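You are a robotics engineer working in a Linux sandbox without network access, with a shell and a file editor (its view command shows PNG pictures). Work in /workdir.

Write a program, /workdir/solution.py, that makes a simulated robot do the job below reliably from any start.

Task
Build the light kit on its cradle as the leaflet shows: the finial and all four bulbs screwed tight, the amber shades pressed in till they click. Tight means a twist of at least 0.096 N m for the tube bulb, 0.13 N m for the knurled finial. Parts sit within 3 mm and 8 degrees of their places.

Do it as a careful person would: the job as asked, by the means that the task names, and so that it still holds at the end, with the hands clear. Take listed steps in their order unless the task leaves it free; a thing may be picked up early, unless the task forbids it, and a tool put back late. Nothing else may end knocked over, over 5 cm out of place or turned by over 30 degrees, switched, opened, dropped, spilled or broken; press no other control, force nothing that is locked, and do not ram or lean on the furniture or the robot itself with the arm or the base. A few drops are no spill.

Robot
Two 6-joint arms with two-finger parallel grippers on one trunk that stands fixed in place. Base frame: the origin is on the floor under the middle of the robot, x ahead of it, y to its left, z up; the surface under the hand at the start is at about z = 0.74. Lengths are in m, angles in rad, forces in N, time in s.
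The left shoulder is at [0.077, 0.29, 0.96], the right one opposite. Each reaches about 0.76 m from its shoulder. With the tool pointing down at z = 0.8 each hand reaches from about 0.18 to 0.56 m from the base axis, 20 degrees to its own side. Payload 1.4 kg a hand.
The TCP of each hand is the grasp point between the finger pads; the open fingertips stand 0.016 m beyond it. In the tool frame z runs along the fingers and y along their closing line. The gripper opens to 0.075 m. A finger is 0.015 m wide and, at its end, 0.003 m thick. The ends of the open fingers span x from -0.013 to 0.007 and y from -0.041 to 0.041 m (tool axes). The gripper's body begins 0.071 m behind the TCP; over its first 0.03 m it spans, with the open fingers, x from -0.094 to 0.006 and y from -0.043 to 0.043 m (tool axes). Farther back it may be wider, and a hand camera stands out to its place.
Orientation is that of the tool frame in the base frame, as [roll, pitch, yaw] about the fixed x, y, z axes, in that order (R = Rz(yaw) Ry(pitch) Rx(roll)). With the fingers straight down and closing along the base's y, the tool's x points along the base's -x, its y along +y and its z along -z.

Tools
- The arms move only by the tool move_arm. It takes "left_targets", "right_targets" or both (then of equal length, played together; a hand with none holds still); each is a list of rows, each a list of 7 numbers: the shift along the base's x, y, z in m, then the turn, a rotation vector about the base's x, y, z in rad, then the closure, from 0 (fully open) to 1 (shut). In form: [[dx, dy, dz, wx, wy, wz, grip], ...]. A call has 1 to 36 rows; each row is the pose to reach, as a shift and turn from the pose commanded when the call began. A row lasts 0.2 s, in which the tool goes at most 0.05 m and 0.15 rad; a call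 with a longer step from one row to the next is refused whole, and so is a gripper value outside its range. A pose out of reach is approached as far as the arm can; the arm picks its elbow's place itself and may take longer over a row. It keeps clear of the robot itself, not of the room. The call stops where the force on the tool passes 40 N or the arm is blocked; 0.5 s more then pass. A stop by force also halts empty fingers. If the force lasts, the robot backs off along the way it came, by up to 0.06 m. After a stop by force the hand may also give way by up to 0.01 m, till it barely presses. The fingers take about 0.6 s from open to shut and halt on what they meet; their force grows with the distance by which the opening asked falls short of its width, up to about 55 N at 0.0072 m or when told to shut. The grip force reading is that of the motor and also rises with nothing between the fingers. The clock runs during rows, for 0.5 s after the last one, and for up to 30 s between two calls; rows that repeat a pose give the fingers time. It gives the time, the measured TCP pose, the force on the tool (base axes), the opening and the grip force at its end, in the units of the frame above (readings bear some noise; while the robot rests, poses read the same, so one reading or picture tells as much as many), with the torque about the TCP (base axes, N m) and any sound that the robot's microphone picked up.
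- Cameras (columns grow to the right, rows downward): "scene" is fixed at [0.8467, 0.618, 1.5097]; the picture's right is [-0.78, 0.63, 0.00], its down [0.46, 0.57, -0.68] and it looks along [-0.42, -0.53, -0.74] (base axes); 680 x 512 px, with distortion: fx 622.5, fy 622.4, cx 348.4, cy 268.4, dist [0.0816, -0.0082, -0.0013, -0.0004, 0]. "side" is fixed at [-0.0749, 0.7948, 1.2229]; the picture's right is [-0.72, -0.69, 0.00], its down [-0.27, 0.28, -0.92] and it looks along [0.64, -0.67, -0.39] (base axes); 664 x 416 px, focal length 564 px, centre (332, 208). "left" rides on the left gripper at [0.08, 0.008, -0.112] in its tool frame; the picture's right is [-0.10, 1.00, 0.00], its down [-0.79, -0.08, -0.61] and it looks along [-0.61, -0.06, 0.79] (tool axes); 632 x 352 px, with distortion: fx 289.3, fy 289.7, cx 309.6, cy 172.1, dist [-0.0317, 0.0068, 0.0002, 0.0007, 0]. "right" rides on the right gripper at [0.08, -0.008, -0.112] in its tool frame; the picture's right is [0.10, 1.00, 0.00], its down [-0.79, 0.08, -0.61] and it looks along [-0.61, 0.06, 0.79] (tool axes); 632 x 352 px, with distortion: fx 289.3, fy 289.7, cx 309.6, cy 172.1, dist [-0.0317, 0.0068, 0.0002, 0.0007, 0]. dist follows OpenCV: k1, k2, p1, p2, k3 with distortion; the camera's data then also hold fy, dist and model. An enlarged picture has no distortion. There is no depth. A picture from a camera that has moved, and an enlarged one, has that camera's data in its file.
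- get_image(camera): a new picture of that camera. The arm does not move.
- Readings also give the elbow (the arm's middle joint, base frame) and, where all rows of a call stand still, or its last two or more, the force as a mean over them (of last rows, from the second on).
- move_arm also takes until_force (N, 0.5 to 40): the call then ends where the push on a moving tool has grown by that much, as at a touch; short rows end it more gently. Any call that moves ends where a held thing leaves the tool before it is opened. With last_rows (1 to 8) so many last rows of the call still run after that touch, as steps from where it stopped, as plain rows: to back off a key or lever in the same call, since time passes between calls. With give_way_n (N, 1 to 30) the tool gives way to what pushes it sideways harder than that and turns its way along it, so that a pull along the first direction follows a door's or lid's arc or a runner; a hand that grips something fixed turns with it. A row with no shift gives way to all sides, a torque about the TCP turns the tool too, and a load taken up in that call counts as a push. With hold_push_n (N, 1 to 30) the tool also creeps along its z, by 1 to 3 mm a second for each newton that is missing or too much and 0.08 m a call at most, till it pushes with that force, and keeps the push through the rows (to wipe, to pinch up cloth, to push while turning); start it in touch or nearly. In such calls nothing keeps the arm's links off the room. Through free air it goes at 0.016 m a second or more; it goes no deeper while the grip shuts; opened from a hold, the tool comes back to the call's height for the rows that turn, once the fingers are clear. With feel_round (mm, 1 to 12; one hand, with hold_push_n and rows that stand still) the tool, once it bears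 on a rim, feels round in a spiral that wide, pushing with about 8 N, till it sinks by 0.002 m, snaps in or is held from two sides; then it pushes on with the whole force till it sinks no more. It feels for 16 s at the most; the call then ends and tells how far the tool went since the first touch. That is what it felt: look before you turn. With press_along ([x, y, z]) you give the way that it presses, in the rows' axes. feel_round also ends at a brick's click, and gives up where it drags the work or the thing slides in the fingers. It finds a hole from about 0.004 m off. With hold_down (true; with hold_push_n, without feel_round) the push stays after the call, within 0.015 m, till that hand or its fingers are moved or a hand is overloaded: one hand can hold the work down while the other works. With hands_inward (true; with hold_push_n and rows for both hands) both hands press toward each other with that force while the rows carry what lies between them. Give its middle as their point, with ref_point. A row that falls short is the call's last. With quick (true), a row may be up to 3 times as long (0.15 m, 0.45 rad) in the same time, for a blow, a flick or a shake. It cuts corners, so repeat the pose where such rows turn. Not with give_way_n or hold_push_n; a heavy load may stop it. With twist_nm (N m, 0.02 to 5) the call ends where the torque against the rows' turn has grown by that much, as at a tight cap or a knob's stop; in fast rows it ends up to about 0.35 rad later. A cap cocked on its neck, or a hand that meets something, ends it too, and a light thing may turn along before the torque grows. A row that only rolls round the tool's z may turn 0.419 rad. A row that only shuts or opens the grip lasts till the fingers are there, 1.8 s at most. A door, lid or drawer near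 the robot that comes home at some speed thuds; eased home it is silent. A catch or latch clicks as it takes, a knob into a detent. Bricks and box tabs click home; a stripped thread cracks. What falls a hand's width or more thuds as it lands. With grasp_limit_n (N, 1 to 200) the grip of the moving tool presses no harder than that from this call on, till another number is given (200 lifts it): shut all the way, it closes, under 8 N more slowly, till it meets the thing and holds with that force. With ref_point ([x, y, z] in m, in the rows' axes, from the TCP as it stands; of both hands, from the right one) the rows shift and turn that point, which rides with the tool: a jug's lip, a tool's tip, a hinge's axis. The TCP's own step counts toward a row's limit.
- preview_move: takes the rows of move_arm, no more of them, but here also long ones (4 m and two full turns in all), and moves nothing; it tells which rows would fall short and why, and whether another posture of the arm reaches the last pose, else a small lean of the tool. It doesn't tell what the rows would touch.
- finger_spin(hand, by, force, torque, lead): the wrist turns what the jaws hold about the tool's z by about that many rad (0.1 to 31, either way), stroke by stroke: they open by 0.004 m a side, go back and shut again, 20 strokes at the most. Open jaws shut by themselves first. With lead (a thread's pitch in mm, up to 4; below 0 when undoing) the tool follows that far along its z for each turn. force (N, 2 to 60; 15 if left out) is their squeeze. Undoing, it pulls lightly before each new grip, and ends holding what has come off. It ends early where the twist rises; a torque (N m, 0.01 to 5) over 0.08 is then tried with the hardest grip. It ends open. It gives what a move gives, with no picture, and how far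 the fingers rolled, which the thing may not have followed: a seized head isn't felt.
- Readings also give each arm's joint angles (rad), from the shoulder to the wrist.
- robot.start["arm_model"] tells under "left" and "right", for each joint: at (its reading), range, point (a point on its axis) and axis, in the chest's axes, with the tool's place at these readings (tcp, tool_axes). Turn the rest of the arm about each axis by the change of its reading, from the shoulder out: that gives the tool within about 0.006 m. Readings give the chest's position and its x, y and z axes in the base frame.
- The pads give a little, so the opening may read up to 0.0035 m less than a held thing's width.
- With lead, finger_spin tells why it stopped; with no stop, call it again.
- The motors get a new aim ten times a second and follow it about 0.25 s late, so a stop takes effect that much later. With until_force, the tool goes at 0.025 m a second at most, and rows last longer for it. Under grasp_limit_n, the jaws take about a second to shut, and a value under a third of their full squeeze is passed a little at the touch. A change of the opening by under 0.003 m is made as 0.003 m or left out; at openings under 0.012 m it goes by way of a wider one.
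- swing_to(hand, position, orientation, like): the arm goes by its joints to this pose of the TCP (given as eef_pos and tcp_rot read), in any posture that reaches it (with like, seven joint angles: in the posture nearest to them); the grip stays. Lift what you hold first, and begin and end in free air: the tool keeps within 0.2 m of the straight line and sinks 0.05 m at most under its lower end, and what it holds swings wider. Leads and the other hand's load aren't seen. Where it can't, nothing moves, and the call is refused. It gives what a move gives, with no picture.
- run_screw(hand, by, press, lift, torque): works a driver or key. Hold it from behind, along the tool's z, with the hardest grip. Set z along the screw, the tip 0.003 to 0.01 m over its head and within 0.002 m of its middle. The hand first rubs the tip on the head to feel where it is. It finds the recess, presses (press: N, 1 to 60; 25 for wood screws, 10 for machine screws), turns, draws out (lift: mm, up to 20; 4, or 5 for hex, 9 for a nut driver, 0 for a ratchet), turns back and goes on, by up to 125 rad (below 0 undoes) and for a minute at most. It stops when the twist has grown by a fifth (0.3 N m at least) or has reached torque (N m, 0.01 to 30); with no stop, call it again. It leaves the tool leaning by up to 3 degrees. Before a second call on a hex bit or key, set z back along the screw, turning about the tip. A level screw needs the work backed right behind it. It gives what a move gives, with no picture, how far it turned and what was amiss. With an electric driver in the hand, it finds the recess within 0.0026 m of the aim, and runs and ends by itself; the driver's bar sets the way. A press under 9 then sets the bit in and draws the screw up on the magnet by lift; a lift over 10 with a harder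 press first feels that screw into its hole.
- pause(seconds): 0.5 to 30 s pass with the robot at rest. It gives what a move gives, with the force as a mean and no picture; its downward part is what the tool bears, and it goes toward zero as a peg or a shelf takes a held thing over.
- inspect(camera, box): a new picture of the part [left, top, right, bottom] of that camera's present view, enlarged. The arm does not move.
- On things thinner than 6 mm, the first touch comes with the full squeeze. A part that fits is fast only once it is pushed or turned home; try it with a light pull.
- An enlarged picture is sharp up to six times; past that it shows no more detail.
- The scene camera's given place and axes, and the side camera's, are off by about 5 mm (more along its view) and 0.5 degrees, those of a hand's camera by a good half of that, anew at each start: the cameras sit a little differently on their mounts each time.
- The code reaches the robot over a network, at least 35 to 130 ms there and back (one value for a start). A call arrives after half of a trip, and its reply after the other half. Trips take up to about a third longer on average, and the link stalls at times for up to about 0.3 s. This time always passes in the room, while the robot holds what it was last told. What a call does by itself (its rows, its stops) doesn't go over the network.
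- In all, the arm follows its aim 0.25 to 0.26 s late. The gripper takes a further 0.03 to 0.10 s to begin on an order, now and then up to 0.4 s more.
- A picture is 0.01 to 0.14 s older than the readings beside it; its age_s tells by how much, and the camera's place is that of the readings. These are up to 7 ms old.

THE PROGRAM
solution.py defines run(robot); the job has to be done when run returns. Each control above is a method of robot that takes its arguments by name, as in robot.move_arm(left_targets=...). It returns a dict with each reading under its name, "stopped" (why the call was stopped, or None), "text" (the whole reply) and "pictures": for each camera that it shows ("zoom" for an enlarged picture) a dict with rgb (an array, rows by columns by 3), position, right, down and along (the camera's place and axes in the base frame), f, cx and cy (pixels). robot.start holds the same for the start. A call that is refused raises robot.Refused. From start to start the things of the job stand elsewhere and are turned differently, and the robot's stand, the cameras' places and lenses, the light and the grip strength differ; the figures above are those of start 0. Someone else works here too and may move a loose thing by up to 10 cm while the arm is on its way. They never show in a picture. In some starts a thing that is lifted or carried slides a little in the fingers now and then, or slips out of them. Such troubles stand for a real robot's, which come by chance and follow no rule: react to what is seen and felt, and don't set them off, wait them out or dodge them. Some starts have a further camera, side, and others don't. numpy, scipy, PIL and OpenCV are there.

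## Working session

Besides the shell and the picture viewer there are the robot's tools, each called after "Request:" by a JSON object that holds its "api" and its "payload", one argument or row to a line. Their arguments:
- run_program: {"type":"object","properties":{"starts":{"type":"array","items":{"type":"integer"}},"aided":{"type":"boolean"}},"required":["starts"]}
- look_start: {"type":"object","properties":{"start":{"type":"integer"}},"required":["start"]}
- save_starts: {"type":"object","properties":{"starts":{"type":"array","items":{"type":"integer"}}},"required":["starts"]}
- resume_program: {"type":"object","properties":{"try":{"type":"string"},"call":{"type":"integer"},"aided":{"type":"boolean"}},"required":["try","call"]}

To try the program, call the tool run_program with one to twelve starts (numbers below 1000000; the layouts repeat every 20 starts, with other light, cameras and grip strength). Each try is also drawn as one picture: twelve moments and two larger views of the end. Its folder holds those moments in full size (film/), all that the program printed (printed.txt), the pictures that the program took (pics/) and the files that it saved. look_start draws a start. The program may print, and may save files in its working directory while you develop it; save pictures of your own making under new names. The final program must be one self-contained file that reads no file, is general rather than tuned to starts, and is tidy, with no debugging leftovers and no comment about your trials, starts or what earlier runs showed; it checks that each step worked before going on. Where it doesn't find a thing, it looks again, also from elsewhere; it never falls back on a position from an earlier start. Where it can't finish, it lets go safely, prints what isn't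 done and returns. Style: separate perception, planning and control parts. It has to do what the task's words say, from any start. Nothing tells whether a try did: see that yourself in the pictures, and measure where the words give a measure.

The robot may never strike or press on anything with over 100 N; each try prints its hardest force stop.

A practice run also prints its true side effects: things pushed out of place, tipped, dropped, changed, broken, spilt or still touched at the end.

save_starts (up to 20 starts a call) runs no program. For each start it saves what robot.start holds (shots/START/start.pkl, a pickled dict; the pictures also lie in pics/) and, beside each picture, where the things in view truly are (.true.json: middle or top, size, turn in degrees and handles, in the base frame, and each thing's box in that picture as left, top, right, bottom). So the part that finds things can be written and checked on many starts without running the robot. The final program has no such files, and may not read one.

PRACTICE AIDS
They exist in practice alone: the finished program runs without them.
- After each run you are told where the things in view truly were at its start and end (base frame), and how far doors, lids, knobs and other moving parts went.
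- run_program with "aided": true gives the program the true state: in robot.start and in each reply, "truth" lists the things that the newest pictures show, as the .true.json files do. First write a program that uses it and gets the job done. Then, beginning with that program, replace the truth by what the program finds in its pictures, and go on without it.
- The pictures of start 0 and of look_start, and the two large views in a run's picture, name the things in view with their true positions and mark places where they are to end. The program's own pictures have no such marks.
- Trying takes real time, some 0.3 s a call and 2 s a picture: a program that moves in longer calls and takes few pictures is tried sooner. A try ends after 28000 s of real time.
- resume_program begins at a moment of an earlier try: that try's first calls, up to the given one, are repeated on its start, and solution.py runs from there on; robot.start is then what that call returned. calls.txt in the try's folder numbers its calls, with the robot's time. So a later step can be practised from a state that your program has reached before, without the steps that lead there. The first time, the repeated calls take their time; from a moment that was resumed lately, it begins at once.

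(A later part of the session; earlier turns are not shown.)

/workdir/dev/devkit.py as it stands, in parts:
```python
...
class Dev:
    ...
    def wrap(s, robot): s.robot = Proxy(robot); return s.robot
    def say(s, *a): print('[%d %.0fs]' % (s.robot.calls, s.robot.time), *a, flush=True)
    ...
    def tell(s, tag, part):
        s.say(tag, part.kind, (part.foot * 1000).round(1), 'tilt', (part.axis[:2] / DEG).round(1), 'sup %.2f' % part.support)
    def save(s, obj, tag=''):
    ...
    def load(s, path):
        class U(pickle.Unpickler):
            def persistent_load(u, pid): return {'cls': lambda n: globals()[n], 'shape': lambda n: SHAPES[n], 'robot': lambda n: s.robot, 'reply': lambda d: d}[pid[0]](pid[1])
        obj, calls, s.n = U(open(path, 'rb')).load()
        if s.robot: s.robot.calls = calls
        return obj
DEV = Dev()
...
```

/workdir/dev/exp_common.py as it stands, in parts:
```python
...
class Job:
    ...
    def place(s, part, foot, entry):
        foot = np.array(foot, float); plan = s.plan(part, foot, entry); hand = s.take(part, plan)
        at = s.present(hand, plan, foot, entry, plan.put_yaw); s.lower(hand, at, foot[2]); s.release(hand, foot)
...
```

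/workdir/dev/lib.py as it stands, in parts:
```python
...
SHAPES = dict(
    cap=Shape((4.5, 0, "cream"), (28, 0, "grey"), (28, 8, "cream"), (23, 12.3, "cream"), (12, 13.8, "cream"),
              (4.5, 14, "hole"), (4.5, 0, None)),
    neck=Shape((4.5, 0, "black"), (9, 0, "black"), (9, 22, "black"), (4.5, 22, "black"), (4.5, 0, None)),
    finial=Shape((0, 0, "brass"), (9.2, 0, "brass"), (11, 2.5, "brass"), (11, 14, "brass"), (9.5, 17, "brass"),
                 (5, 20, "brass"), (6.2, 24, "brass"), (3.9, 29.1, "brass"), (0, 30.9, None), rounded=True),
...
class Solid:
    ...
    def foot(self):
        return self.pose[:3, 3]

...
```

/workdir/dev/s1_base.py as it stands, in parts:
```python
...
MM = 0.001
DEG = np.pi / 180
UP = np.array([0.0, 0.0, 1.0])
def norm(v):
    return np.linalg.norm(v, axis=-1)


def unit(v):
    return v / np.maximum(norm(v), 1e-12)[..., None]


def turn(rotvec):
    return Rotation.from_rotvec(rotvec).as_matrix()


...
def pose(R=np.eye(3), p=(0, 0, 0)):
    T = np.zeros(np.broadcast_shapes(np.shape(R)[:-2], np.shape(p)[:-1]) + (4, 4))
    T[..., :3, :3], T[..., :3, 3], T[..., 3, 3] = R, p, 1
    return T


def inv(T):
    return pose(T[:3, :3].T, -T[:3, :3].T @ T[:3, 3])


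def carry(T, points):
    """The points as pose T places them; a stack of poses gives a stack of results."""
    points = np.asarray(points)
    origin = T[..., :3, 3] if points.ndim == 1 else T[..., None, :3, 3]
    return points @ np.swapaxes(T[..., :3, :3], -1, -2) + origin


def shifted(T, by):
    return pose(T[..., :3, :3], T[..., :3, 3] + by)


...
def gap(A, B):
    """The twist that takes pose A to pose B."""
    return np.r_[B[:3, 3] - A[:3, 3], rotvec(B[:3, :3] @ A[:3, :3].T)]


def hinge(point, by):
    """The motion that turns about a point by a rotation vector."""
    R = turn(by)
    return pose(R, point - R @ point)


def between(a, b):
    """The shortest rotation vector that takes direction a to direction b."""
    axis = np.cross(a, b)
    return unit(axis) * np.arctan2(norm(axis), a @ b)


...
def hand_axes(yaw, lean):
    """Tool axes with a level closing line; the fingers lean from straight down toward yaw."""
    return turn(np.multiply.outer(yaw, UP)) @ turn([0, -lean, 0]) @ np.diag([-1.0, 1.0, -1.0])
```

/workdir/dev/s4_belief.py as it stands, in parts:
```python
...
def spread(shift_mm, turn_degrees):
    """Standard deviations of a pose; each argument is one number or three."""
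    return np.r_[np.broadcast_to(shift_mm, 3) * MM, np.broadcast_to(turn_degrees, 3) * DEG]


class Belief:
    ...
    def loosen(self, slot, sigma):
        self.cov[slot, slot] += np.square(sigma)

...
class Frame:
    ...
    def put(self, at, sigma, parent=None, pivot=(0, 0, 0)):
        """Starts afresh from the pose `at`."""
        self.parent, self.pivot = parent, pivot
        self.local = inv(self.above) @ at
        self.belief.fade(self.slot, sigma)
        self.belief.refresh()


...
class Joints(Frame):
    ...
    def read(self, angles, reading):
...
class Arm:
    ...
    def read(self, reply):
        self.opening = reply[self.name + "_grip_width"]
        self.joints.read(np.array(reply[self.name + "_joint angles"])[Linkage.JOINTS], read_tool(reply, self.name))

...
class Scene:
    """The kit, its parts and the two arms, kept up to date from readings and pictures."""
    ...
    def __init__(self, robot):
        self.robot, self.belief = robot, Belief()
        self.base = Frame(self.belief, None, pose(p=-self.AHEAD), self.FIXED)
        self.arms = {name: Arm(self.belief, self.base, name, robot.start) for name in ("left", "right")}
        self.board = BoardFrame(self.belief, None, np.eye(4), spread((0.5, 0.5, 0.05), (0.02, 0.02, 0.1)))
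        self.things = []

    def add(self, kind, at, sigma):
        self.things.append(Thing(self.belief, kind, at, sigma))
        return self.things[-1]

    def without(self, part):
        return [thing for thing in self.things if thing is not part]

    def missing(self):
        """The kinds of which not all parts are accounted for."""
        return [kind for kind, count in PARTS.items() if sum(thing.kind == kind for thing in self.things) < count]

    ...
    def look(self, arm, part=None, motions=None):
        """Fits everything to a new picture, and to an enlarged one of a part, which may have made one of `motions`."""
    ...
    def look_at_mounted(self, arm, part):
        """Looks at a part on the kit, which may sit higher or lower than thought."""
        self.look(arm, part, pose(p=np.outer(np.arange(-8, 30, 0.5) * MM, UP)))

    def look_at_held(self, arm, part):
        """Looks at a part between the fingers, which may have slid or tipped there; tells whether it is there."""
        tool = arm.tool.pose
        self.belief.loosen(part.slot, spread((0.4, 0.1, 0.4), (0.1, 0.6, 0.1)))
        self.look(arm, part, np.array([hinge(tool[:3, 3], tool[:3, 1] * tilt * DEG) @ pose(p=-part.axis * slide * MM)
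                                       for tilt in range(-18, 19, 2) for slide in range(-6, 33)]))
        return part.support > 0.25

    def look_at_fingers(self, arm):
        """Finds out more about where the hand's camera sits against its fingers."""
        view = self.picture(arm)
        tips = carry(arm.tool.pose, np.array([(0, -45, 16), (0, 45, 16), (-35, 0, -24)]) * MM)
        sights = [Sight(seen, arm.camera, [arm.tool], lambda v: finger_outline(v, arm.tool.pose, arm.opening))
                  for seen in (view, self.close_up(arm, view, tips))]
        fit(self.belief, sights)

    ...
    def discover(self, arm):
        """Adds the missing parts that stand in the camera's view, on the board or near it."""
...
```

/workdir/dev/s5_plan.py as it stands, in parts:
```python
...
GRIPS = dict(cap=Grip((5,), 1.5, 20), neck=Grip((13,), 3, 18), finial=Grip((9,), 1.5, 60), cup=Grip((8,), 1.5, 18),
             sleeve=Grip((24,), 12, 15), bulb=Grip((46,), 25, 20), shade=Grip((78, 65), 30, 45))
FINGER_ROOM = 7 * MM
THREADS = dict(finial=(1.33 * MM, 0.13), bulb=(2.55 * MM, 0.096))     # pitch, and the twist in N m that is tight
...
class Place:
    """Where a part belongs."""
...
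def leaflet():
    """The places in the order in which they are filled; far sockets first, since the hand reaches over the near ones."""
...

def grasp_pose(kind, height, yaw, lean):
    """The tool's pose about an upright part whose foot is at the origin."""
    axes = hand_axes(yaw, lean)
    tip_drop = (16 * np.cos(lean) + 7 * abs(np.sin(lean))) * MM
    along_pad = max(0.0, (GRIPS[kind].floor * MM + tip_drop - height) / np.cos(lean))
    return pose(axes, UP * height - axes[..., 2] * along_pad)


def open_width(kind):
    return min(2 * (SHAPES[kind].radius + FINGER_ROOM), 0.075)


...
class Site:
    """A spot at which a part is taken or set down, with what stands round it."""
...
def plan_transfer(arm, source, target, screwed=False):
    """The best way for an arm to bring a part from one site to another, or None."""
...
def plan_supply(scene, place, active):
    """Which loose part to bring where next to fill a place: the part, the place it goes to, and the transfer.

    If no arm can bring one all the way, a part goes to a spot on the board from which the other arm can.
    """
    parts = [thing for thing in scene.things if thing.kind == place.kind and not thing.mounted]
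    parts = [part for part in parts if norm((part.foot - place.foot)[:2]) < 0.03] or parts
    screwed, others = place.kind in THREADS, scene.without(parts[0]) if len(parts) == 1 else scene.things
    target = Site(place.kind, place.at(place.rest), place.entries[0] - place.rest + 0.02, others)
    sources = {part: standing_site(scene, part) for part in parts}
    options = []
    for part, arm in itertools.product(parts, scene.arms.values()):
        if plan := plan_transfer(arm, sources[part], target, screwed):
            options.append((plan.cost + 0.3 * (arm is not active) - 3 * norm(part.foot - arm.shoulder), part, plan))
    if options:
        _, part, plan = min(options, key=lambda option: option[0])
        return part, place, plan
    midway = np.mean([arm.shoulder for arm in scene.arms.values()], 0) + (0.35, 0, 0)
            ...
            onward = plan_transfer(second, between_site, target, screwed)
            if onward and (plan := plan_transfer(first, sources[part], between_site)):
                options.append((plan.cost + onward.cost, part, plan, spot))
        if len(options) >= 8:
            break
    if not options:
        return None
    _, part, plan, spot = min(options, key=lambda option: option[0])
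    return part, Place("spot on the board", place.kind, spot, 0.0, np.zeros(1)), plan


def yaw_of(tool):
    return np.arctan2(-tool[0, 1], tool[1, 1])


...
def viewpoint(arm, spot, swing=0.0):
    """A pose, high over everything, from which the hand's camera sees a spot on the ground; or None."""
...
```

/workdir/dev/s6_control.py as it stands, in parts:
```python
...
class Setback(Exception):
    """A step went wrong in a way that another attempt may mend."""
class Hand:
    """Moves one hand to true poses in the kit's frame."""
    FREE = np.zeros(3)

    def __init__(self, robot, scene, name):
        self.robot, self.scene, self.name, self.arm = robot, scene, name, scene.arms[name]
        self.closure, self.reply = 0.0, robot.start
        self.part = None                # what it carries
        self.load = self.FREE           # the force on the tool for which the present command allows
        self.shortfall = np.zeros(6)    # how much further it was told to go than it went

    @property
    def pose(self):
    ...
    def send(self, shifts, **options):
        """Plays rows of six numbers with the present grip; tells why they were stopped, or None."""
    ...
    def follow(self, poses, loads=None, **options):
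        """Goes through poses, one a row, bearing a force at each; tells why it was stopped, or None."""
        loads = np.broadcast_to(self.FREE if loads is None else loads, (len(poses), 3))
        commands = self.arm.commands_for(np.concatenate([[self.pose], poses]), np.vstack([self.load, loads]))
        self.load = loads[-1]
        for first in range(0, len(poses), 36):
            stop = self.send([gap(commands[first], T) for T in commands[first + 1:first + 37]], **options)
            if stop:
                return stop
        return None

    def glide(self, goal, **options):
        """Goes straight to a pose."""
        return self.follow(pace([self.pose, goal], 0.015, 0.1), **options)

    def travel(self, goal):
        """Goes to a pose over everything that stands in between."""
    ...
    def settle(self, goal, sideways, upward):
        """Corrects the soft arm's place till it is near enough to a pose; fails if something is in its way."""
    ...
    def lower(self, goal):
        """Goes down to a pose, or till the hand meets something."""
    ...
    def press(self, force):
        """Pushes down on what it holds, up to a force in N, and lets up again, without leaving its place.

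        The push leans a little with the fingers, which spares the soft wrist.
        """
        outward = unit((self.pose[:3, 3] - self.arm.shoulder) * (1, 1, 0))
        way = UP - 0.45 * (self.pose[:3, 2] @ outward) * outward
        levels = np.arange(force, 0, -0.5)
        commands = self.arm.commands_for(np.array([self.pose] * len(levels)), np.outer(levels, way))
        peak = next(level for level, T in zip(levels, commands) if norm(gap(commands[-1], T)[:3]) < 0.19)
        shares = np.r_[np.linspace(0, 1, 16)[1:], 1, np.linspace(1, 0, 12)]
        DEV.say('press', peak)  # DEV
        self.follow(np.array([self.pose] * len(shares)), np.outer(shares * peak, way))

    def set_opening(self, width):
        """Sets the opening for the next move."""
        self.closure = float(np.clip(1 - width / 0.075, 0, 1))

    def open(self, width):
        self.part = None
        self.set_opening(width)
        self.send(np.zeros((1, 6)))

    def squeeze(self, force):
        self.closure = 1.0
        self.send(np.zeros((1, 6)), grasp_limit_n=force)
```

```bash
cd /workdir && cat dev/devkit.py dev/build.py dev/exp_common.py dev/exp1.py; cat dev/show.py dev/dry.py
```

```text
import pickle, os, sys, time, json
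np.set_printoptions(precision=2, suppress=True, linewidth=170)
class Proxy:
    def __init__(s, robot): s._r = robot; s.start = robot.start; s.Refused = robot.Refused; s.calls = 0; s.truth = dict(robot.start).get('truth'); s.time = robot.start['time']
    def __getattr__(s, name):
        f = getattr(s._r, name)
        def call(**kw):
            r = f(**kw); s.calls += 1
            if r.get('truth') is not None: s.truth = r['truth']
            s.time = r.get('time', s.time)
            return r
        return call
class Dev:
    robot = None; n = 0; verbose = 1; images = True; log = []
    def wrap(s, robot): s.robot = Proxy(robot); return s.robot
    def say(s, *a): print('[%d %.0fs]' % (s.robot.calls, s.robot.time), *a, flush=True)
    def looked(s, scene, arm, sights, confirmed):
        s.n += 1
        allm = np.concatenate([[0.], *confirmed.values()])
        low = ['%s%.2f' % (getattr(b, 'kind', 'tool'), np.mean(m)) for b, m in confirmed.items() if len(m) >= 15 and np.mean(m) < 0.25 and getattr(b, 'kind', '') in PARTS and not b.mounted]
        if s.verbose and (low or s.verbose > 1): s.say('look', s.n, arm.name, '%d pts %.2f' % (len(allm), allm.mean()), *low)
        with open('looks.pkl', 'ab') as f:
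            pickle.dump(dict(n=s.n, arm=arm.name, calls=[g.view.call for g in sights], cam=arm.camera.pose, board=scene.board.pose, things=[(t.kind, t.pose, t.parent is not None, t.support) for t in scene.things], hands=[(a.tool.pose, a.opening) for a in scene.arms.values()], fingers=len(sights[0].bodies) == 1), f)
        if not s.images: return
        ims = []
        for g in sights:
            v = g.view; v.pose = g.camera.pose; o = g.predict(v); im = v.rgb.astype(np.uint8).copy()
            for p in o.pixels: cv2.circle(im, tuple(np.round(p * 16).astype(int).tolist()), 14, (255, 0, 0), -1, cv2.LINE_AA, 4)
            ims.append(cv2.resize(im, (632, 352)))
        cv2.imwrite('look%03d.jpg' % s.n, np.hstack(ims)[:, :, ::-1], [cv2.IMWRITE_JPEG_QUALITY, 88])
    def moved(s, hand, rows, options):
        r = hand.reply; h = hand.name
        if s.verbose > 1 or r['stopped'] or 'reach' in r['text'] or 'heard' in r:
            extra = [l for l in r['text'].split('\n') if not l.startswith(('left_', 'right_', 'time', 'chest', 'left joints', 'right joints'))]
            s.say(h[0], len(rows), 'rows', hand.pose[:3, 3] * 1000, 'F', hand.force, 'T', np.array(r[h + '_ft_torque']), 'w %.1f g %.0f' % (r[h + '_grip_width'] * 1000, r[h + '_gripper_force']), options or '', *[e[:150] for e in extra])
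    def sought(s, part, scores, slight, motions):
        if scores.max() > 1.2 * scores[slight].max() + 0.04: s.say('JUMP', part.kind, '%.2f>%.2f' % (scores.max(), scores[slight].max()), gap(part.pose, motions[scores.argmax()] @ part.pose) * 1000)
    def confirmed(s, view, guess, shifts, scores):
        s.say('confirm', guess.kind, '%.2f %.2f' % (s.coarse, scores.max()), (guess.foot + shifts[scores.argmax(), :3, 3]) * 1000)
    def tell(s, tag, part):
        s.say(tag, part.kind, (part.foot * 1000).round(1), 'tilt', (part.axis[:2] / DEG).round(1), 'sup %.2f' % part.support)
    def save(s, obj, tag=''):
        class P(pickle.Pickler):
            def persistent_id(p, o):
                if isinstance(o, type) and globals().get(o.__name__) is o: return ('cls', o.__name__)
                if isinstance(o, Shape): return ('shape', [k for k, v in SHAPES.items() if v is o][0])
                if o is s.robot: return ('robot', '')
                if isinstance(o, dict) and 'pictures' in o and 'text' in o: return ('reply', {k: v for k, v in o.items() if k != 'pictures'})
        with open('ck%04d.pkl' % s.robot.calls, 'wb') as f: P(f).dump((obj, s.robot.calls, s.n))
        s.say('checkpoint', tag)
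    def load(s, path):
        class U(pickle.Unpickler):
            def persistent_load(u, pid): return {'cls': lambda n: globals()[n], 'shape': lambda n: SHAPES[n], 'robot': lambda n: s.robot, 'reply': lambda d: d}[pid[0]](pid[1])
        obj, calls, s.n = U(open(path, 'rb')).load()
        if s.robot: s.robot.calls = calls
        return obj
DEV = Dev()
def nominal(scene):
    c = np.array([.523, .16]); parts = {}
    def add(k, x, y, z=0.):
        t = scene.add(k, pose(p=(x - c[0], y - c[1], z)), spread((1, 1, .1), .1)); parts.setdefault(k, []).append(t)
    add('cap', .383, .16); add('neck', .383, .228); add('finial', .383, .092)
    for x in (.503, .593):
        for y in (-.11, -.02): add('cup', x, y)
    for y in (.296, .354, .412, .47): add('sleeve', .413, y)
    for y in (.035, -.028, -.091, -.154): add('bulb', .413, y, .003); add('holder', .413, y)
    for x in (.498, .593):
        for y in (.335, .43): add('shade', x, y)
    return parts
import glob,sys,re,os
os.chdir(os.path.dirname(os.path.abspath(__file__)))
def build(extra=None,final=False,out='../solution.py'):
    src=''.join(open(f).read() for f in sorted(glob.glob('s[0-9]_*.py')))
    if final: src=''.join(l for l in src.splitlines(True) if not l.rstrip().endswith('# DEV'))
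    for e in extra or []: src+='\n\n'+open(e).read()
    open(out,'w').write(src.rstrip()+'\n')
if __name__=='__main__':
    a=sys.argv[1:]
    build(['devkit.py'],out='lib.py')
    if a==['final']: build(final=True)
    elif a: build(['devkit.py']+[x for x in a if x!='dev'])
def truth_of(thing):
    tr = DEV.robot.truth
    if not tr: return None
    items = tr if isinstance(tr, list) else sum([v if isinstance(v, list) else [v] for v in tr.values()], [])
    best = None
    for t in items:
        m = t.get('centre')
        if m is None or thing.kind not in json.dumps(t).lower(): continue
        d = np.array(m) - (.523, .16, .749) - thing.middle
        if best is None or norm(d) < norm(best): best = d
    return None if best is None else best * 1000
def tell(tag, part):
    DEV.say(tag, part.kind, 'foot', part.foot * 1000, 'tilt', part.axis[:2] / DEG, 'sup %.2f' % part.support, 'true-est', truth_of(part))
class Job:
    def __init__(s, robot):
        s.robot = robot
        s.scene = sc = Scene(robot, pose(p=(.523, .16, .749))); s.P = nominal(sc)
        s.hands = {n: Hand(robot, sc, n) for n in sc.arms}
    def prepare(s, which=('left',)):
        sc = s.scene; L, R = s.hands['left'], s.hands['right']
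        R.travel(pose(hand_axes(0, 0), (-.24, -.56, .25)))
        L.travel(pose(hand_axes(-10 * DEG, 0), (-.17, .05, .22)))
        sc.look(L.arm); sc.look(L.arm, sc.things[0])
        for w in (.075, .045, .022):
            L.open(w); sc.look_at_fingers(L.arm)
        L.open(.075)
        DEV.say('mount', gap(L.arm.given_mount, L.arm.camera.local) * 1000)
        for yaw, lean, p in ((-40, 20, (-.08, .05, .18)), (20, 30, (-.04, -.02, .18))):
            L.travel(pose(hand_axes(yaw * DEG, lean * DEG), p)); sc.look(L.arm, sc.things[0])
    def plan(s, part, foot, entry, screwed=False):
        others = [x for x in s.scene.things if x is not part]; k = part.kind
        p = plan_transfer([s.scene.arms['left']], Site(k, part.foot, .04, others), Site(k, np.array(foot), entry - foot[2] + .012, others), screwed)
        DEV.say(k, p.height, (np.array([p.lean, p.take_yaw, p.put_yaw, *p.sweep]) / DEG).round())
        return p
    def take(s, part, plan):
        sc = s.scene; hand = s.hands[plan.arm.name]; k = part.kind
        grasp = lambda up: shifted(grasp_pose(k, plan.height, plan.take_yaw, plan.lean), part.foot + UP * up)
        rise = part.shape.height - (plan.height - 17 * MM) + 15 * MM
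        hand.open(open_width(k)); hand.travel(grasp(rise))
        sc.look(hand.arm, part); tell('above', part)
        hand.settle(grasp(rise), 3 * MM, 6 * MM)
        hand.glide(grasp(7 * MM))
        sc.look(hand.arm, part); tell('near', part)
        ok = hand.settle(grasp(0), 1.5 * MM, 1.5 * MM)
        DEV.say('settled', ok, gap(grasp(0), hand.pose) * 1000)
        hand.squeeze(GRIPS[k].force)
        DEV.say('gripped', hand.arm.opening * 1000, hand.reply[hand.name + '_gripper_force'], hand.force)
        local = inv(hand.pose) @ part.pose; pivot = UP * plan.height
        local = hinge(carry(local, pivot), between(local[:3, 2], unit(local[:3, 2] * (1, 0, 1)))) @ local
        local = shifted(local, -carry(local, pivot) * (0, 1, 0))
        part.put(hand.pose @ local, spread((.7, .4, .7), (.4, 1.5, .4)), hand.arm.tool, pivot); hand.part = part
        hand.glide(shifted(hand.pose, UP * 30 * MM))
        sc.look(hand.arm, part); tell('lifted', part)
        DEV.say('hold change', gap(local, part.local) * 1000, 'w', hand.arm.opening * 1000)
        return hand
    def holding_at(s, hand, plan, foot, yaw):
        axes = hand_axes(yaw, plan.lean); local = hand.part.local
        axes = turn(between(axes @ local[:3, 2], UP)) @ axes
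        return pose(axes, foot - axes @ local[:3, 3])
    def present(s, hand, plan, foot, entry, yaw):
        sc = s.scene; part = hand.part
        at = lambda z: s.holding_at(hand, plan, np.r_[foot[:2], z], yaw)
        hand.travel(at(entry + 15 * MM))
        for up in (10, 5):
            sc.belief.loosen(part.slot, spread((.3, .1, .3), (.1, .5, .1)))
            sc.look(hand.arm, part); tell('over', part)
            ok = hand.settle(at(entry + up * MM), .9 * MM if up < 6 else 2 * MM, 3 * MM)
            DEV.say('settled', ok, gap(at(entry + up * MM), hand.pose) * 1000)
        return at
    def lower(s, hand, at, z, force=4):
        for _ in range(3):
            stop = hand.glide(at(z - 6 * MM), until_force=force)
            tell('down', hand.part); DEV.say(hand.force)
            if hand.part.foot[2] < z + 2 * MM: break
    def release(s, hand, foot):
        sc = s.scene; part = hand.part
        hand.open(open_width(part.kind)); hand.part = None
        part.put(pose(p=foot), spread((.5, .5, 1), .5))
        hand.glide(shifted(hand.pose, UP * 25 * MM))
        sc.look(hand.arm, part); tell('released', part)
    def place(s, part, foot, entry):
        foot = np.array(foot, float); plan = s.plan(part, foot, entry); hand = s.take(part, plan)
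        at = s.present(hand, plan, foot, entry, plan.put_yaw); s.lower(hand, at, foot[2]); s.release(hand, foot)
    def screw(s, hand, plan, foot, strokes, twist=.2, force=20, pitch=1 * MM):
        sc = s.scene; part = hand.part; a, b = plan.sweep[1], plan.sweep[0]; n = int((a - b) / .14) + 2
        z = part.foot[2]
        for stroke in range(strokes):
            ref = hand.pose; drop = pitch * (a - b) / 2 / np.pi
            poses = np.array([shifted(hinge(foot, -UP * f * (a - b)) @ ref, -UP * drop * f) for f in np.linspace(0, 1, n)[1:]])
            stop = hand.follow(poses, twist_nm=twist); turned = yaw_of(ref) - yaw_of(hand.pose)
            DEV.say('stroke', stroke, 'turned', turned / DEG, 'F', hand.force, 'T', np.array(hand.reply[hand.name + '_ft_torque']), 'w', hand.arm.opening * 1000)
            if stop:
                for k in range(2): hand.wait(2); DEV.say('T', np.array(hand.reply[hand.name + '_ft_torque']))
            hand.open(open_width(part.kind)); hand.part = None
            z -= pitch * turned / 2 / np.pi
            part.put(pose(p=np.r_[foot[:2], z]), spread((.2, .2, 1.5), .3))
            g = lambda yaw: shifted(grasp_pose(part.kind, plan.height, yaw, plan.lean), np.r_[foot[:2], z])
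            hand.follow(np.array([g(y) for y in np.linspace(yaw_of(hand.pose), a, n)[1:]]))
            sc.look(hand.arm, part); tell('free', part); z = part.foot[2]
            if stop: return True
            hand.settle(g(a), 1.5 * MM, 2 * MM)
            hand.squeeze(force); hand.part = part
            if stroke % 4 == 3: DEV.save(s, 'stroke')
def run(robot):
    robot = DEV.wrap(robot); DEV.verbose = 0
    job = Job(robot); sc = job.scene; L, R = job.hands['left'], job.hands['right']
    out = []
    R.travel(pose(hand_axes(0, 0), (-.24, -.56, .25)))
    for k, (spot, swing) in enumerate([((-.03, 0, 0), 0), ((-.05, .22, 0), 0), ((-.05, -.22, 0), 0), ((-.05, -.2, 0), .6), ((-.05, 0, 0), -.6), ((-.05, .2, 0), .6)]):
        L.travel(viewpoint(L.arm, np.array(spot), swing))
        v = sc.picture(L.arm); raw = v.pose.copy()
        s = sc.look(L.arm, sc.things[0] if k == 0 else None)
        out.append((v.__dict__.copy(), raw, L.arm.camera.pose, L.pose))
        if k == 0:
            for w in (.075, .045, .022):
                L.open(w); sc.look_at_fingers(L.arm)
            L.open(.075)
        print('%.2f' % s, end=' ')
    for o in out: o[0]['rgb'] = o[0]['rgb'].astype(np.uint8); del o[0]['smooth']
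    pickle.dump(out, open('survey.pkl', 'wb'))
import sys,cv2,numpy as np
d=sys.argv[1]; ims=[cv2.imread(f'/workdir/runs/{d}/look{int(n):03d}.jpg') for n in sys.argv[2:]]
cv2.imwrite('/workdir/tmp/a.png',np.vstack([cv2.resize(i,(1264,352)) if i.shape[1]>700 else np.hstack([i,i*0]) for i in ims]))
from lib import *
import time
class R: pass
for st in map(int,sys.argv[1:]):
    r=R(); r.start=pickle.load(open(f'../shots/{st}/start.pkl','rb'))
    sc=Scene(r); sc.base.put(pose(p=(-.523,-.16,-.749)),Scene.FIXED)
    for k,p in KIT: sc.add(k,pose(p=p),Scene.FIXED)
    nominal(sc); active=sc.arms['left']; cur={n:viewpoint(a,np.array([-.05,0,0])) for n,a in sc.arms.items()}
    def route(arm,goal,part=None,local=None):
        pts=hand_points(.075)
        if part: pts=np.vstack([pts,carry(local@inv(part.pose),part.points)])
        rt=plan_route(cur[arm.name],goal,pts,sc.without(part)); cur[arm.name]=goal
        return '%.2f/%d'%(joint_room(arm,rt).min(),rt[:,2,3].max()*1000)
    for place in leaflet():
        while True:
            t=time.time(); part,goal,p=plan_supply(sc,place,active); active=p.arm; k=part.kind
            g=grasp_pose(k,p.height,p.take_yaw,p.lean); a=route(p.arm,shifted(g,part.foot+UP*(part.shape.height-p.height+.035)))
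            cur[p.arm.name]=shifted(g,part.foot+UP*.04); yaw=p.sweep[1] if k in THREADS else p.put_yaw
            b=route(p.arm,shifted(grasp_pose(k,p.height,yaw,p.lean),goal.at(goal.entries[0]+.015)),part,inv(g))
            cur[p.arm.name]=shifted(grasp_pose(k,p.height,yaw,p.lean),goal.foot+UP*.03)
            print('%-18s'%goal.name,p.arm.name,(part.foot[:2]*1000).round(),'c%.2f'%p.cost,p.height,(np.array([p.lean,p.take_yaw,p.put_yaw,*p.sweep])/DEG).round(),a,b,'%.1fs'%(time.time()-t),end=' ')
            part.put(pose(p=goal.foot),Scene.FIXED)
            if goal is place:
                part.mounted=True
                if k in THREADS or k=='shade':
                    s=Site(k,part.foot,.035,sc.without(part)); w=plan_transfer(p.arm,s,s,k in THREADS); print('work',w.height,(np.array([w.lean,w.put_yaw,*w.sweep])/DEG).round(),end='')
                print(); break
            print(goal.foot)
```

```bash
cd /workdir; ls runs; ls shots | head -30
```

```text
002_start1
003_start0
004_start13
004_start3
004_start5
005_start0
005_start1
005_start4
006_start0
006_start1
007_start0
008_start0
009_start0
009_start7
010_start7
011_start0
012_start7
013_start7
014_start7
015_start0
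016_start1
016_start3
017_start0
018_start0
019_start10
019_start11
019_start2
019_start6
019_start8
019_start9
0
1
10
11
12
13
14
15
16
17
18
19
2
3
4
5
6
7
8
9
```

View /workdir/start0/pics/000_scene.png

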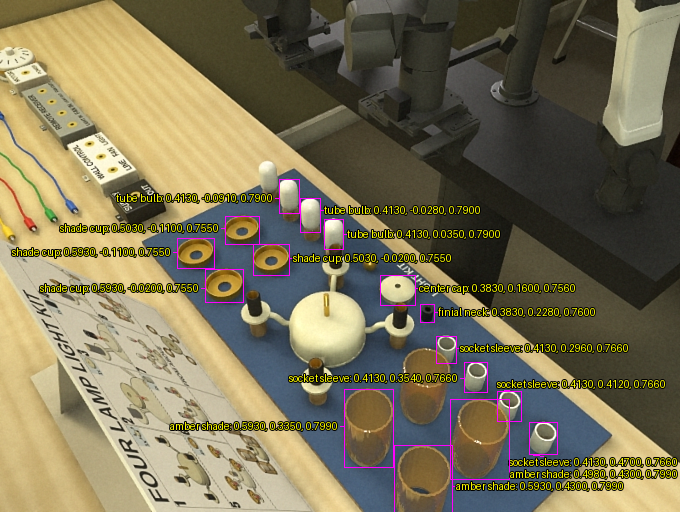

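```bash
cd /workdir && cat > dev/s7_job.py <<'EOF'


# ============================================================================
# The job
# ============================================================================


class Job:
    """Takes the steps of the leaflet one by one, checks each, and mends what goes wrong."""
    ATTEMPTS = 7
    PARKING = dict(left=(0.27, 0.48, 1.02), right=(0.27, -0.42, 1.02))     # in the base frame
    SURVEY = np.array([(-0.1, 0, 0), (-0.1, 0.22, 0), (-0.1, -0.22, 0)])

    def __init__(self, robot):
        self.robot, self.scene = robot, Scene(robot)
        self.hands = {name: Hand(robot, self.scene, name) for name in self.scene.arms}
        self.hand = None            # the one at work
        self.calibrated = []
        self.todo = leaflet()
        self.origin = None          # where the carried part was taken

    # ---- getting to know the scene

    def park(self, hand):
        hand.travel(self.scene.base.pose @ pose(hand_axes(0, 0), self.PARKING[hand.name]))

    def use(self, arm):
        """Puts an arm to work, and the other one out of its way."""
        if self.hand is not self.hands[arm.name]:
            self.hand = self.hands[arm.name]
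            self.park(next(hand for hand in self.hands.values() if hand is not self.hand))
        if self.scene.things and arm not in self.calibrated:
            self.calibrate(arm)

    def calibrate(self, arm):
        """Learns how an arm, its fingers and its camera differ from their readings."""
        views = [viewpoint(arm, np.zeros(3), swing) for swing in (0, 0.6, -0.6)]
        for index, view in enumerate(view for view in views if view is not None):
            self.hand.travel(view)
            self.scene.look(arm, self.scene.things[0])
            for width in (0.022, 0.045, 0.075) * (index == 0):
                self.hand.open(width)
                self.scene.look_at_fingers(arm)
        self.calibrated.append(arm)
        DEV.say('mount', gap(arm.given_mount, arm.camera.local) * 1000)  # DEV

    def watch(self, spot, swing=0.0):
        """Brings a hand's camera over a spot; tells whether one gets there."""
        for arm in sorted(self.scene.arms.values(), key=lambda a: not self.hand or a is not self.hand.arm):
            if viewpoint(arm, spot, swing) is not None:
                self.use(arm)
                self.hand.travel(viewpoint(arm, spot, swing))
                return True
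        return False

    def find_kit(self):
        for swing, side in itertools.product((0, 0.5), (0.15, -0.15, 0.45, -0.45)):
            if self.watch(np.array([0, side, 0]), swing) and self.scene.find_kit(self.hand.arm):
                return
        raise Setback("the kit isn't to be seen")

    def find_parts(self):
        """Looks round till all parts are accounted for."""
        for swing, spot in itertools.product((0, 0.6, -0.6), [*self.scene.lost, *self.SURVEY]):
            if self.scene.missing() and self.watch(spot, swing):
                self.scene.discover(self.hand.arm)
        self.scene.lost = []
        DEV.say('missing', self.scene.missing())  # DEV

    # ---- bringing a part to its place

    def grip(self, part, plan, yaw, look):
        """Closes the fingers round a part; `look` finds it anew and tells whether it is there."""
        hand = self.hand

        def grasp(rise):
            return shifted(grasp_pose(part.kind, plan.height, yaw, plan.lean), part.foot + UP * rise)

        clear = part.shape.height - plan.height + 32 * MM
        hand.set_opening(open_width(part.kind))
        hand.travel(grasp(clear))
        for rise in (clear, 7 * MM):
            if rise < clear:
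                hand.settle(grasp(clear), 3 * MM, 6 * MM)
                hand.glide(grasp(rise))
            if not look(hand.arm, part):
                self.scene.forget(part)
                raise Setback(f"the {part.kind} isn't where it was")
            DEV.tell('seen', part)  # DEV
        hand.settle(grasp(0), 1.5 * MM, 1.5 * MM)
        hand.squeeze(part.kind)

    def take(self, part, plan):
        hand = self.hand
        self.grip(part, plan, plan.take_yaw, self.scene.look_at_standing)
        self.origin = spare_place(part.kind, part.foot.copy())
        self.scene.attach(hand.arm, part, plan.height)
        hand.part = part
        hand.glide(shifted(hand.pose, UP * 40 * MM))
        self.check_hold(plan)

    def check_hold(self, plan):
        """Looks at the carried part; fails if it is gone or has slid too far."""
        hand, part = self.hand, self.hand.part
        seen = self.scene.look_at_held(hand.arm, part)
        DEV.tell('held', part)  # DEV
        slide = carry(inv(part.pose), hand.pose[:3, 3])[2] - grasp_pose(part.kind, plan.height, 0, plan.lean)[2, 3]
        if slide > 6 * MM:
            raise Setback(f"the {part.kind} slid in the fingers")

    def insert(self, place, lean, yaw):
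        """Carries the part over a place and lowers it there, looking before each narrow passage."""
        hand, part = self.hand, self.hand.part

        def at(height):
            return holding_pose(part, place.at(height), yaw, lean)

        hand.travel(at(place.entries[0] + 15 * MM))
        for entry, floor in zip(place.entries, [*place.entries[1:] + 15 * MM, place.rest]):
            for _ in range(5):
                for rise, sideways in ((10 * MM, 2 * MM), (5 * MM, 0.9 * MM)):
                    self.scene.look_at_held(hand.arm, part)
                    hand.settle(at(entry + rise), sideways, 3 * MM)
                DEV.tell('over', part)  # DEV
                hand.lower(at(floor - 6 * MM))
                DEV.tell('down', part)  # DEV
                if part.foot[2] < floor + 3.5 * MM:
                    break
                hand.glide(at(entry + 10 * MM))
            else:
                raise Setback(f"the {part.kind} doesn't go down onto the {place.name}")

    def release(self, place):
        """Lets go of the carried part, backs off, and checks that it sits at a place."""
        hand, part = self.hand, self.hand.part
        hand.open(open_width(part.kind))
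        part.put(pose(p=place.at(place.rest)), spread((0.5, 0.5, 1.5), 0.5))
        hand.glide(shifted(hand.pose, UP * 25 * MM))
        self.scene.look_at_mounted(hand.arm, part)
        DEV.tell('released', part)  # DEV
        if part.foot[2] > place.rest + 2.5 * MM:
            raise Setback(f"the {part.kind} sits too high")

    def supply(self, place):
        """Brings a loose part to its place, if need be by way of a spot where the other arm takes over."""
        for _ in range(2):
            found = plan_supply(self.scene, place, self.hand.arm)
            if not found:
                raise Setback(f"no {place.kind} is within reach")
            part, goal, plan = found
            DEV.plan(part, goal, plan)  # DEV
            self.use(plan.arm)
            self.take(part, plan)
            screwed = goal is place and place.kind in THREADS
            self.insert(goal, plan.lean, plan.sweep[1] if screwed else plan.put_yaw)
            if screwed:
                self.hand.turn_screw(place, plan.sweep[0], push=2)
            self.release(goal)
            if goal is place:
                place.part, part.mounted = part, True
                return
        raise Setback(f"the {place.kind} didn't get to its place")

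    # ---- making it fast

    def regrip(self, place):
        """Grips the part at a place in the way that is best for working on it; gives that plan."""
        plan = plan_work(self.scene, place, self.hand.arm)
        if not plan:
            raise Setback(f"the {place.name} is out of reach")
        DEV.plan(place.part, place, plan)  # DEV
        self.use(plan.arm)
        self.grip(place.part, plan, plan.sweep[1] if place.kind in THREADS else plan.put_yaw, self.scene.look_at_mounted)
        return plan

    def screw_down(self, place):
        """Turns a threaded part, stroke by stroke, till it is both down and tight."""
        plan, part = self.regrip(place), place.part
        hand, (pitch, tight) = self.hand, THREADS[place.kind]

        def grasp(yaw):
            return shifted(grasp_pose(part.kind, plan.height, yaw, plan.lean), part.foot)

        turns = 2 + 1.5 * (part.foot[2] - place.foot[2]) / pitch
        for _ in range(2 + int(2 * np.pi * turns / np.ptp(plan.sweep))):
            twist = hand.tighten(place, plan.sweep[0]) if hand.turn_screw(place, plan.sweep[0]) else 0
            DEV.say('stroke', (plan.sweep[1] - yaw_of(hand.pose)) // DEG, 'twist %.2f %.2f' % (hand.twist, twist), 'w %.1f' % (hand.arm.opening * 1000), end=' ')  # DEV
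            hand.open(open_width(part.kind))
            part.put(pose(p=place.at(part.foot[2])), spread((0.2, 0.2, 1.5), 0.3))
            hand.follow(grasp(np.linspace(yaw_of(hand.pose), plan.sweep[1], 3 + int(np.ptp(plan.sweep) / 0.13))[1:]))
            self.scene.look(hand.arm, part)
            print('z %.1f sup %.2f' % (part.foot[2] * 1000, part.support))  # DEV
            if twist > tight + 0.1 and part.foot[2] < place.foot[2] + 1.2 * MM:
                return
            hand.settle(grasp(plan.sweep[1]), 1.5 * MM, 2 * MM)
            hand.squeeze(part.kind)
        raise Setback(f"the {place.name} doesn't get tight")

    def press_home(self, place):
        """Presses a shade into its cup, harder each time, till it clicks."""
        self.regrip(place)
        hand, clicked = self.hand, False
        for force in (24, 30, 36):
            hand.press(force)
            clicked = "snap" in hand.heard or "click" in hand.heard
            if clicked:
                break
        hand.open(open_width(place.kind))
        hand.glide(shifted(hand.pose, UP * 25 * MM))
        self.scene.look_at_mounted(hand.arm, place.part)
        DEV.tell('pressed', place.part)  # DEV
        if not clicked:
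            raise Setback(f"the {place.name} doesn't click")

    # ---- the whole

    def recover(self):
        """Gets the hand empty and clear after a setback."""
        hand = self.hand
        if hand.part and hand.holds(hand.part.kind):
            self.insert(self.origin, lean_of(hand.pose), yaw_of(hand.pose))
            self.release(self.origin)
            return
        if hand.part:
            self.scene.forget(hand.part)
        hand.open(min(max(hand.arm.opening + 2 * FINGER_ROOM, 0.03), 0.075) if hand.closure == 1 else hand.arm.opening)
        hand.glide(shifted(hand.pose, UP * 40 * MM))

    def fill(self, place):
        if not self.scene.things:
            self.find_kit()
        if self.scene.missing():
            self.find_parts()
        if place.part not in self.scene.things:
            self.supply(place)
        if place.kind in THREADS:
            self.screw_down(place)
        elif place.kind == "shade":
            self.press_home(place)

    def attempt(self, step, *arguments):
        """Takes a step; tells whether it went well."""
        try:
            step(*arguments)
            return True
        except (Setback, self.robot.Refused) as trouble:
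            print("Setback:", trouble)
            return False

    def work(self):
        setbacks = 0
        while self.todo and setbacks < self.ATTEMPTS:
            if self.attempt(self.fill, self.todo[0]):
                print("Done:", self.todo.pop(0).name)
                setbacks = 0
                DEV.save(self)  # DEV
                if DEV.enough(self): return  # DEV
            else:
                setbacks += 1
                any(self.attempt(self.recover) for _ in range(3))
        for hand in self.hands.values():
            self.attempt(self.park, hand)
        print("Not done: " + ", ".join(place.name for place in self.todo) if self.todo else "The light kit is built.")


def run(robot):
    return DEV.run(robot)  # DEV
    Job(robot).work()
EOF
python3 - <<'EOF'
import re
def sub(path, old, new, cnt=1):
    s=open(path).read(); assert s.count(old)>=1, (path, old); open(path,'w').write(s.replace(old,new,cnt))
b='/workdir/dev/s4_belief.py'; p='/workdir/dev/s5_plan.py'; c='/workdir/dev/s6_control.py'; k='/workdir/dev/devkit.py'
sub(b,"        self.things = []\n\n    def add","        self.things = []\n        self.lost = []      # spots near which a part went missing\n\n    def add")
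sub(b,'''    def without(self, part):''','''    def forget(self, part):
        self.things.remove(part)
        self.lost.append(part.foot * (1, 1, 0))

    def attach(self, arm, part, height):
        """Lets a part ride with the fingers, which have centred it at some height above its foot."""
        local, pivot = inv(arm.tool.pose) @ part.pose, UP * height
        local = hinge(carry(local, pivot), between(local[:3, 2], unit(local[:3, 2] * (1, 0, 1)))) @ local
        local = shifted(local, -carry(local, pivot) * (0, 1, 0))
        part.put(arm.tool.pose @ local, spread((0.7, 0.4, 0.7), (0.4, 1.5, 0.4)), arm.tool, pivot)

    def without(self, part):''')
sub(b,'''        """Looks at a part on the kit, which may sit higher or lower than thought."""
        self.look(arm, part, pose(p=np.outer(np.arange(-8, 30, 0.5) * MM, UP)))
''','''        """Looks at a part on the kit, which may sit higher or lower than thought; tells whether it is there."""
        self.belief.loosen(part.slot, spread((0.1, 0.1, 0.5), 0.1))
        self.look(arm, part, pose(p=np.outer(np.arange(-8, 30, 0.5) * MM, UP)))
        return not part.support < 0.2
''')
sub(p,'''def grasp_pose(kind''','''def spare_place(kind, foot):
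    """A place on the board; a threaded part stands there in its holder."""
    return Place("board", kind, foot, foot[2], np.array([foot[2] + 15 * MM * (kind in THREADS)]))


def grasp_pose(kind''')
sub(p,'''def open_width(kind):''','''def holding_pose(part, foot, yaw, lean):
    """The tool's pose in which the part between its fingers is upright, with its foot at a point."""
    axes = hand_axes(yaw, lean)
    axes = turn(between(axes @ part.local[:3, 2], UP)) @ axes
    return pose(axes, foot - axes @ part.local[:3, 3])


def open_width(kind):''')
sub(p,'Place("spot on the board", place.kind, spot, 0.0, np.zeros(1))','spare_place(place.kind, spot)')
sub(p,'''    parts = [part for part in parts if norm((part.foot - place.foot)[:2]) < 0.03] or parts
''','''    parts = [part for part in parts if norm((part.foot - place.foot)[:2]) < 0.03] or parts
    if not parts:
        return None
''')
sub(p,'''def yaw_of(tool):
    return np.arctan2(-tool[0, 1], tool[1, 1])
''','''def plan_work(scene, place, active):
    """The best way to grip the part at a place in order to screw or press it home, or None."""
    site = Site(place.kind, place.part.foot, 0.035, scene.without(place.part))
    plans = [plan for arm in scene.arms.values() if (plan := plan_transfer(arm, site, site, place.kind in THREADS))]
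    return min(plans, key=lambda plan: plan.cost + (plan.arm is not active), default=None)


def yaw_of(tool):
    return np.arctan2(-tool[0, 1], tool[1, 1])


def lean_of(tool):
    return np.arctan2(-tool[2, 0], -tool[2, 2])
''')
sub(c,'''        for first in range(0, len(poses), 36):
            stop = self.send([gap(commands[first], T) for T in commands[first + 1:first + 37]], **options)''','''        for first in range(0, len(poses), self.ROWS):
            stop = self.send([gap(commands[first], T) for T in commands[first + 1:first + 1 + self.ROWS]], **options)''')
sub(c,"    FREE = np.zeros(3)\n","    FREE = np.zeros(3)\n    ROWS = 24       # in one call, so that it turns by less than half a turn\n")
sub(c,"np.r_[np.linspace(0, 1, 16)[1:], 1, np.linspace(1, 0, 12)]","np.r_[np.linspace(0, 1, 14)[1:], 1, np.linspace(1, 0, 10)]")
sub(c,'''    def squeeze(self, force):
        self.closure = 1.0
        self.send(np.zeros((1, 6)), grasp_limit_n=force)''','''    def holds(self, kind):
        """Whether the opening is that of fingers shut on a part of some kind."""
        return self.closure == 1 and -7 * MM < self.arm.opening - 2 * SHAPES[kind].radius < 2 * MM

    def squeeze(self, kind):
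        self.closure = 1.0
        self.send(np.zeros((1, 6)), grasp_limit_n=GRIPS[kind].force)
        if not self.holds(kind):
            raise Setback(f"the fingers missed the {kind}")''')
sub(c,'''    def set_opening(self, width):''','''    def screw_poses(self, place, angles):
        """The poses that follow the thread of a place clockwise by some angles."""
        drops = np.outer(angles * THREADS[place.kind][0] / (2 * np.pi), UP)
        return shifted(hinge(place.foot, -np.outer(angles, UP)) @ self.pose, -drops)

    def turn_screw(self, place, last_yaw, push=0.0):
        """Turns what it holds clockwise as far as a yaw, pushing with some N; tells whether it met resistance."""
        angle = yaw_of(self.pose) - last_yaw
        poses = self.screw_poses(place, np.linspace(0, angle, 2 + int(angle / 0.125))[1:])
        stop = self.follow(poses, push * UP, twist_nm=0.14)
        if push and not stop:
            self.follow(self.pose[None])
        return bool(stop) or self.twist > 0.14

    def tighten(self, place, last_yaw):
        """Turns on in small steps till the twist is well over what is tight; gives the highest twist felt."""
        highest = 0
        for _ in range(14):
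            if highest > THREADS[place.kind][1] + 0.2 or yaw_of(self.pose) < last_yaw - 5 * DEG:
                break
            self.follow(self.screw_poses(place, np.array([3, 3]) * DEG))
            highest = max(highest, self.twist)
            print('%.2f' % self.twist, end=' ')  # DEV
        return highest

    def set_opening(self, width):''')
sub(k,"'F', hand.force,","'F', np.array(r[h + '_contact_force']),")
sub(k,"def say(s, *a): print('[%d %.0fs]' % (s.robot.calls, s.robot.time), *a, flush=True)","""def say(s, *a, **k): print('[%d %.0fs]' % (s.robot.calls, s.robot.time), *a, flush=True, **k)
    stop_after = None; resume = None
    def enough(s, job): return s.stop_after and s.stop_after not in [p.name for p in job.todo]
    def plan(s, part, goal, p): s.say('PLAN', goal.name, p.arm.name, (part.foot[:2] * 1000).round(), 'c%.2f' % p.cost, p.height, (np.array([p.lean, p.take_yaw, p.put_yaw, *p.sweep]) / DEG).round())
    def run(s, robot):
        robot = s.wrap(robot); out = sys.stdout; sys.stdout = open('log.txt', 'w', buffering=1)
        try:
            if s.resume:
                start = os.getcwd().split('_start')[-1]
                job = s.load(s.resume.replace('#', start))
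            else: job = Job(robot)
            job.work()
        except Exception:
            import traceback; print('Setback CRASH', traceback.format_exc())
        finally:
            sys.stdout = out; L = open('log.txt').read().split('\\n')
            print('%d calls %.0f s;' % (robot.calls, robot.time), sum(l.startswith('Done') for l in L), 'done;', *[l[:100] for l in L if 'Setback' in l][:8], L[-2][:100])""")
EOF
cat > dev/cfg.py <<'EOF'
DEV.stop_after = 'finial'
EOF
python3 dev/build.py dev cfg.py && python3 -c "import solution" && sed -n 1,5p dev/cfg.py; grep -n "def hinge" -A4 dev/s1_base.py
```

```text
DEV.stop_after = 'finial'
75:def hinge(point, by):
76-    """The motion that turns about a point by a rotation vector."""
77-    R = turn(by)
78-    return pose(R, point - R @ point)
79-
```

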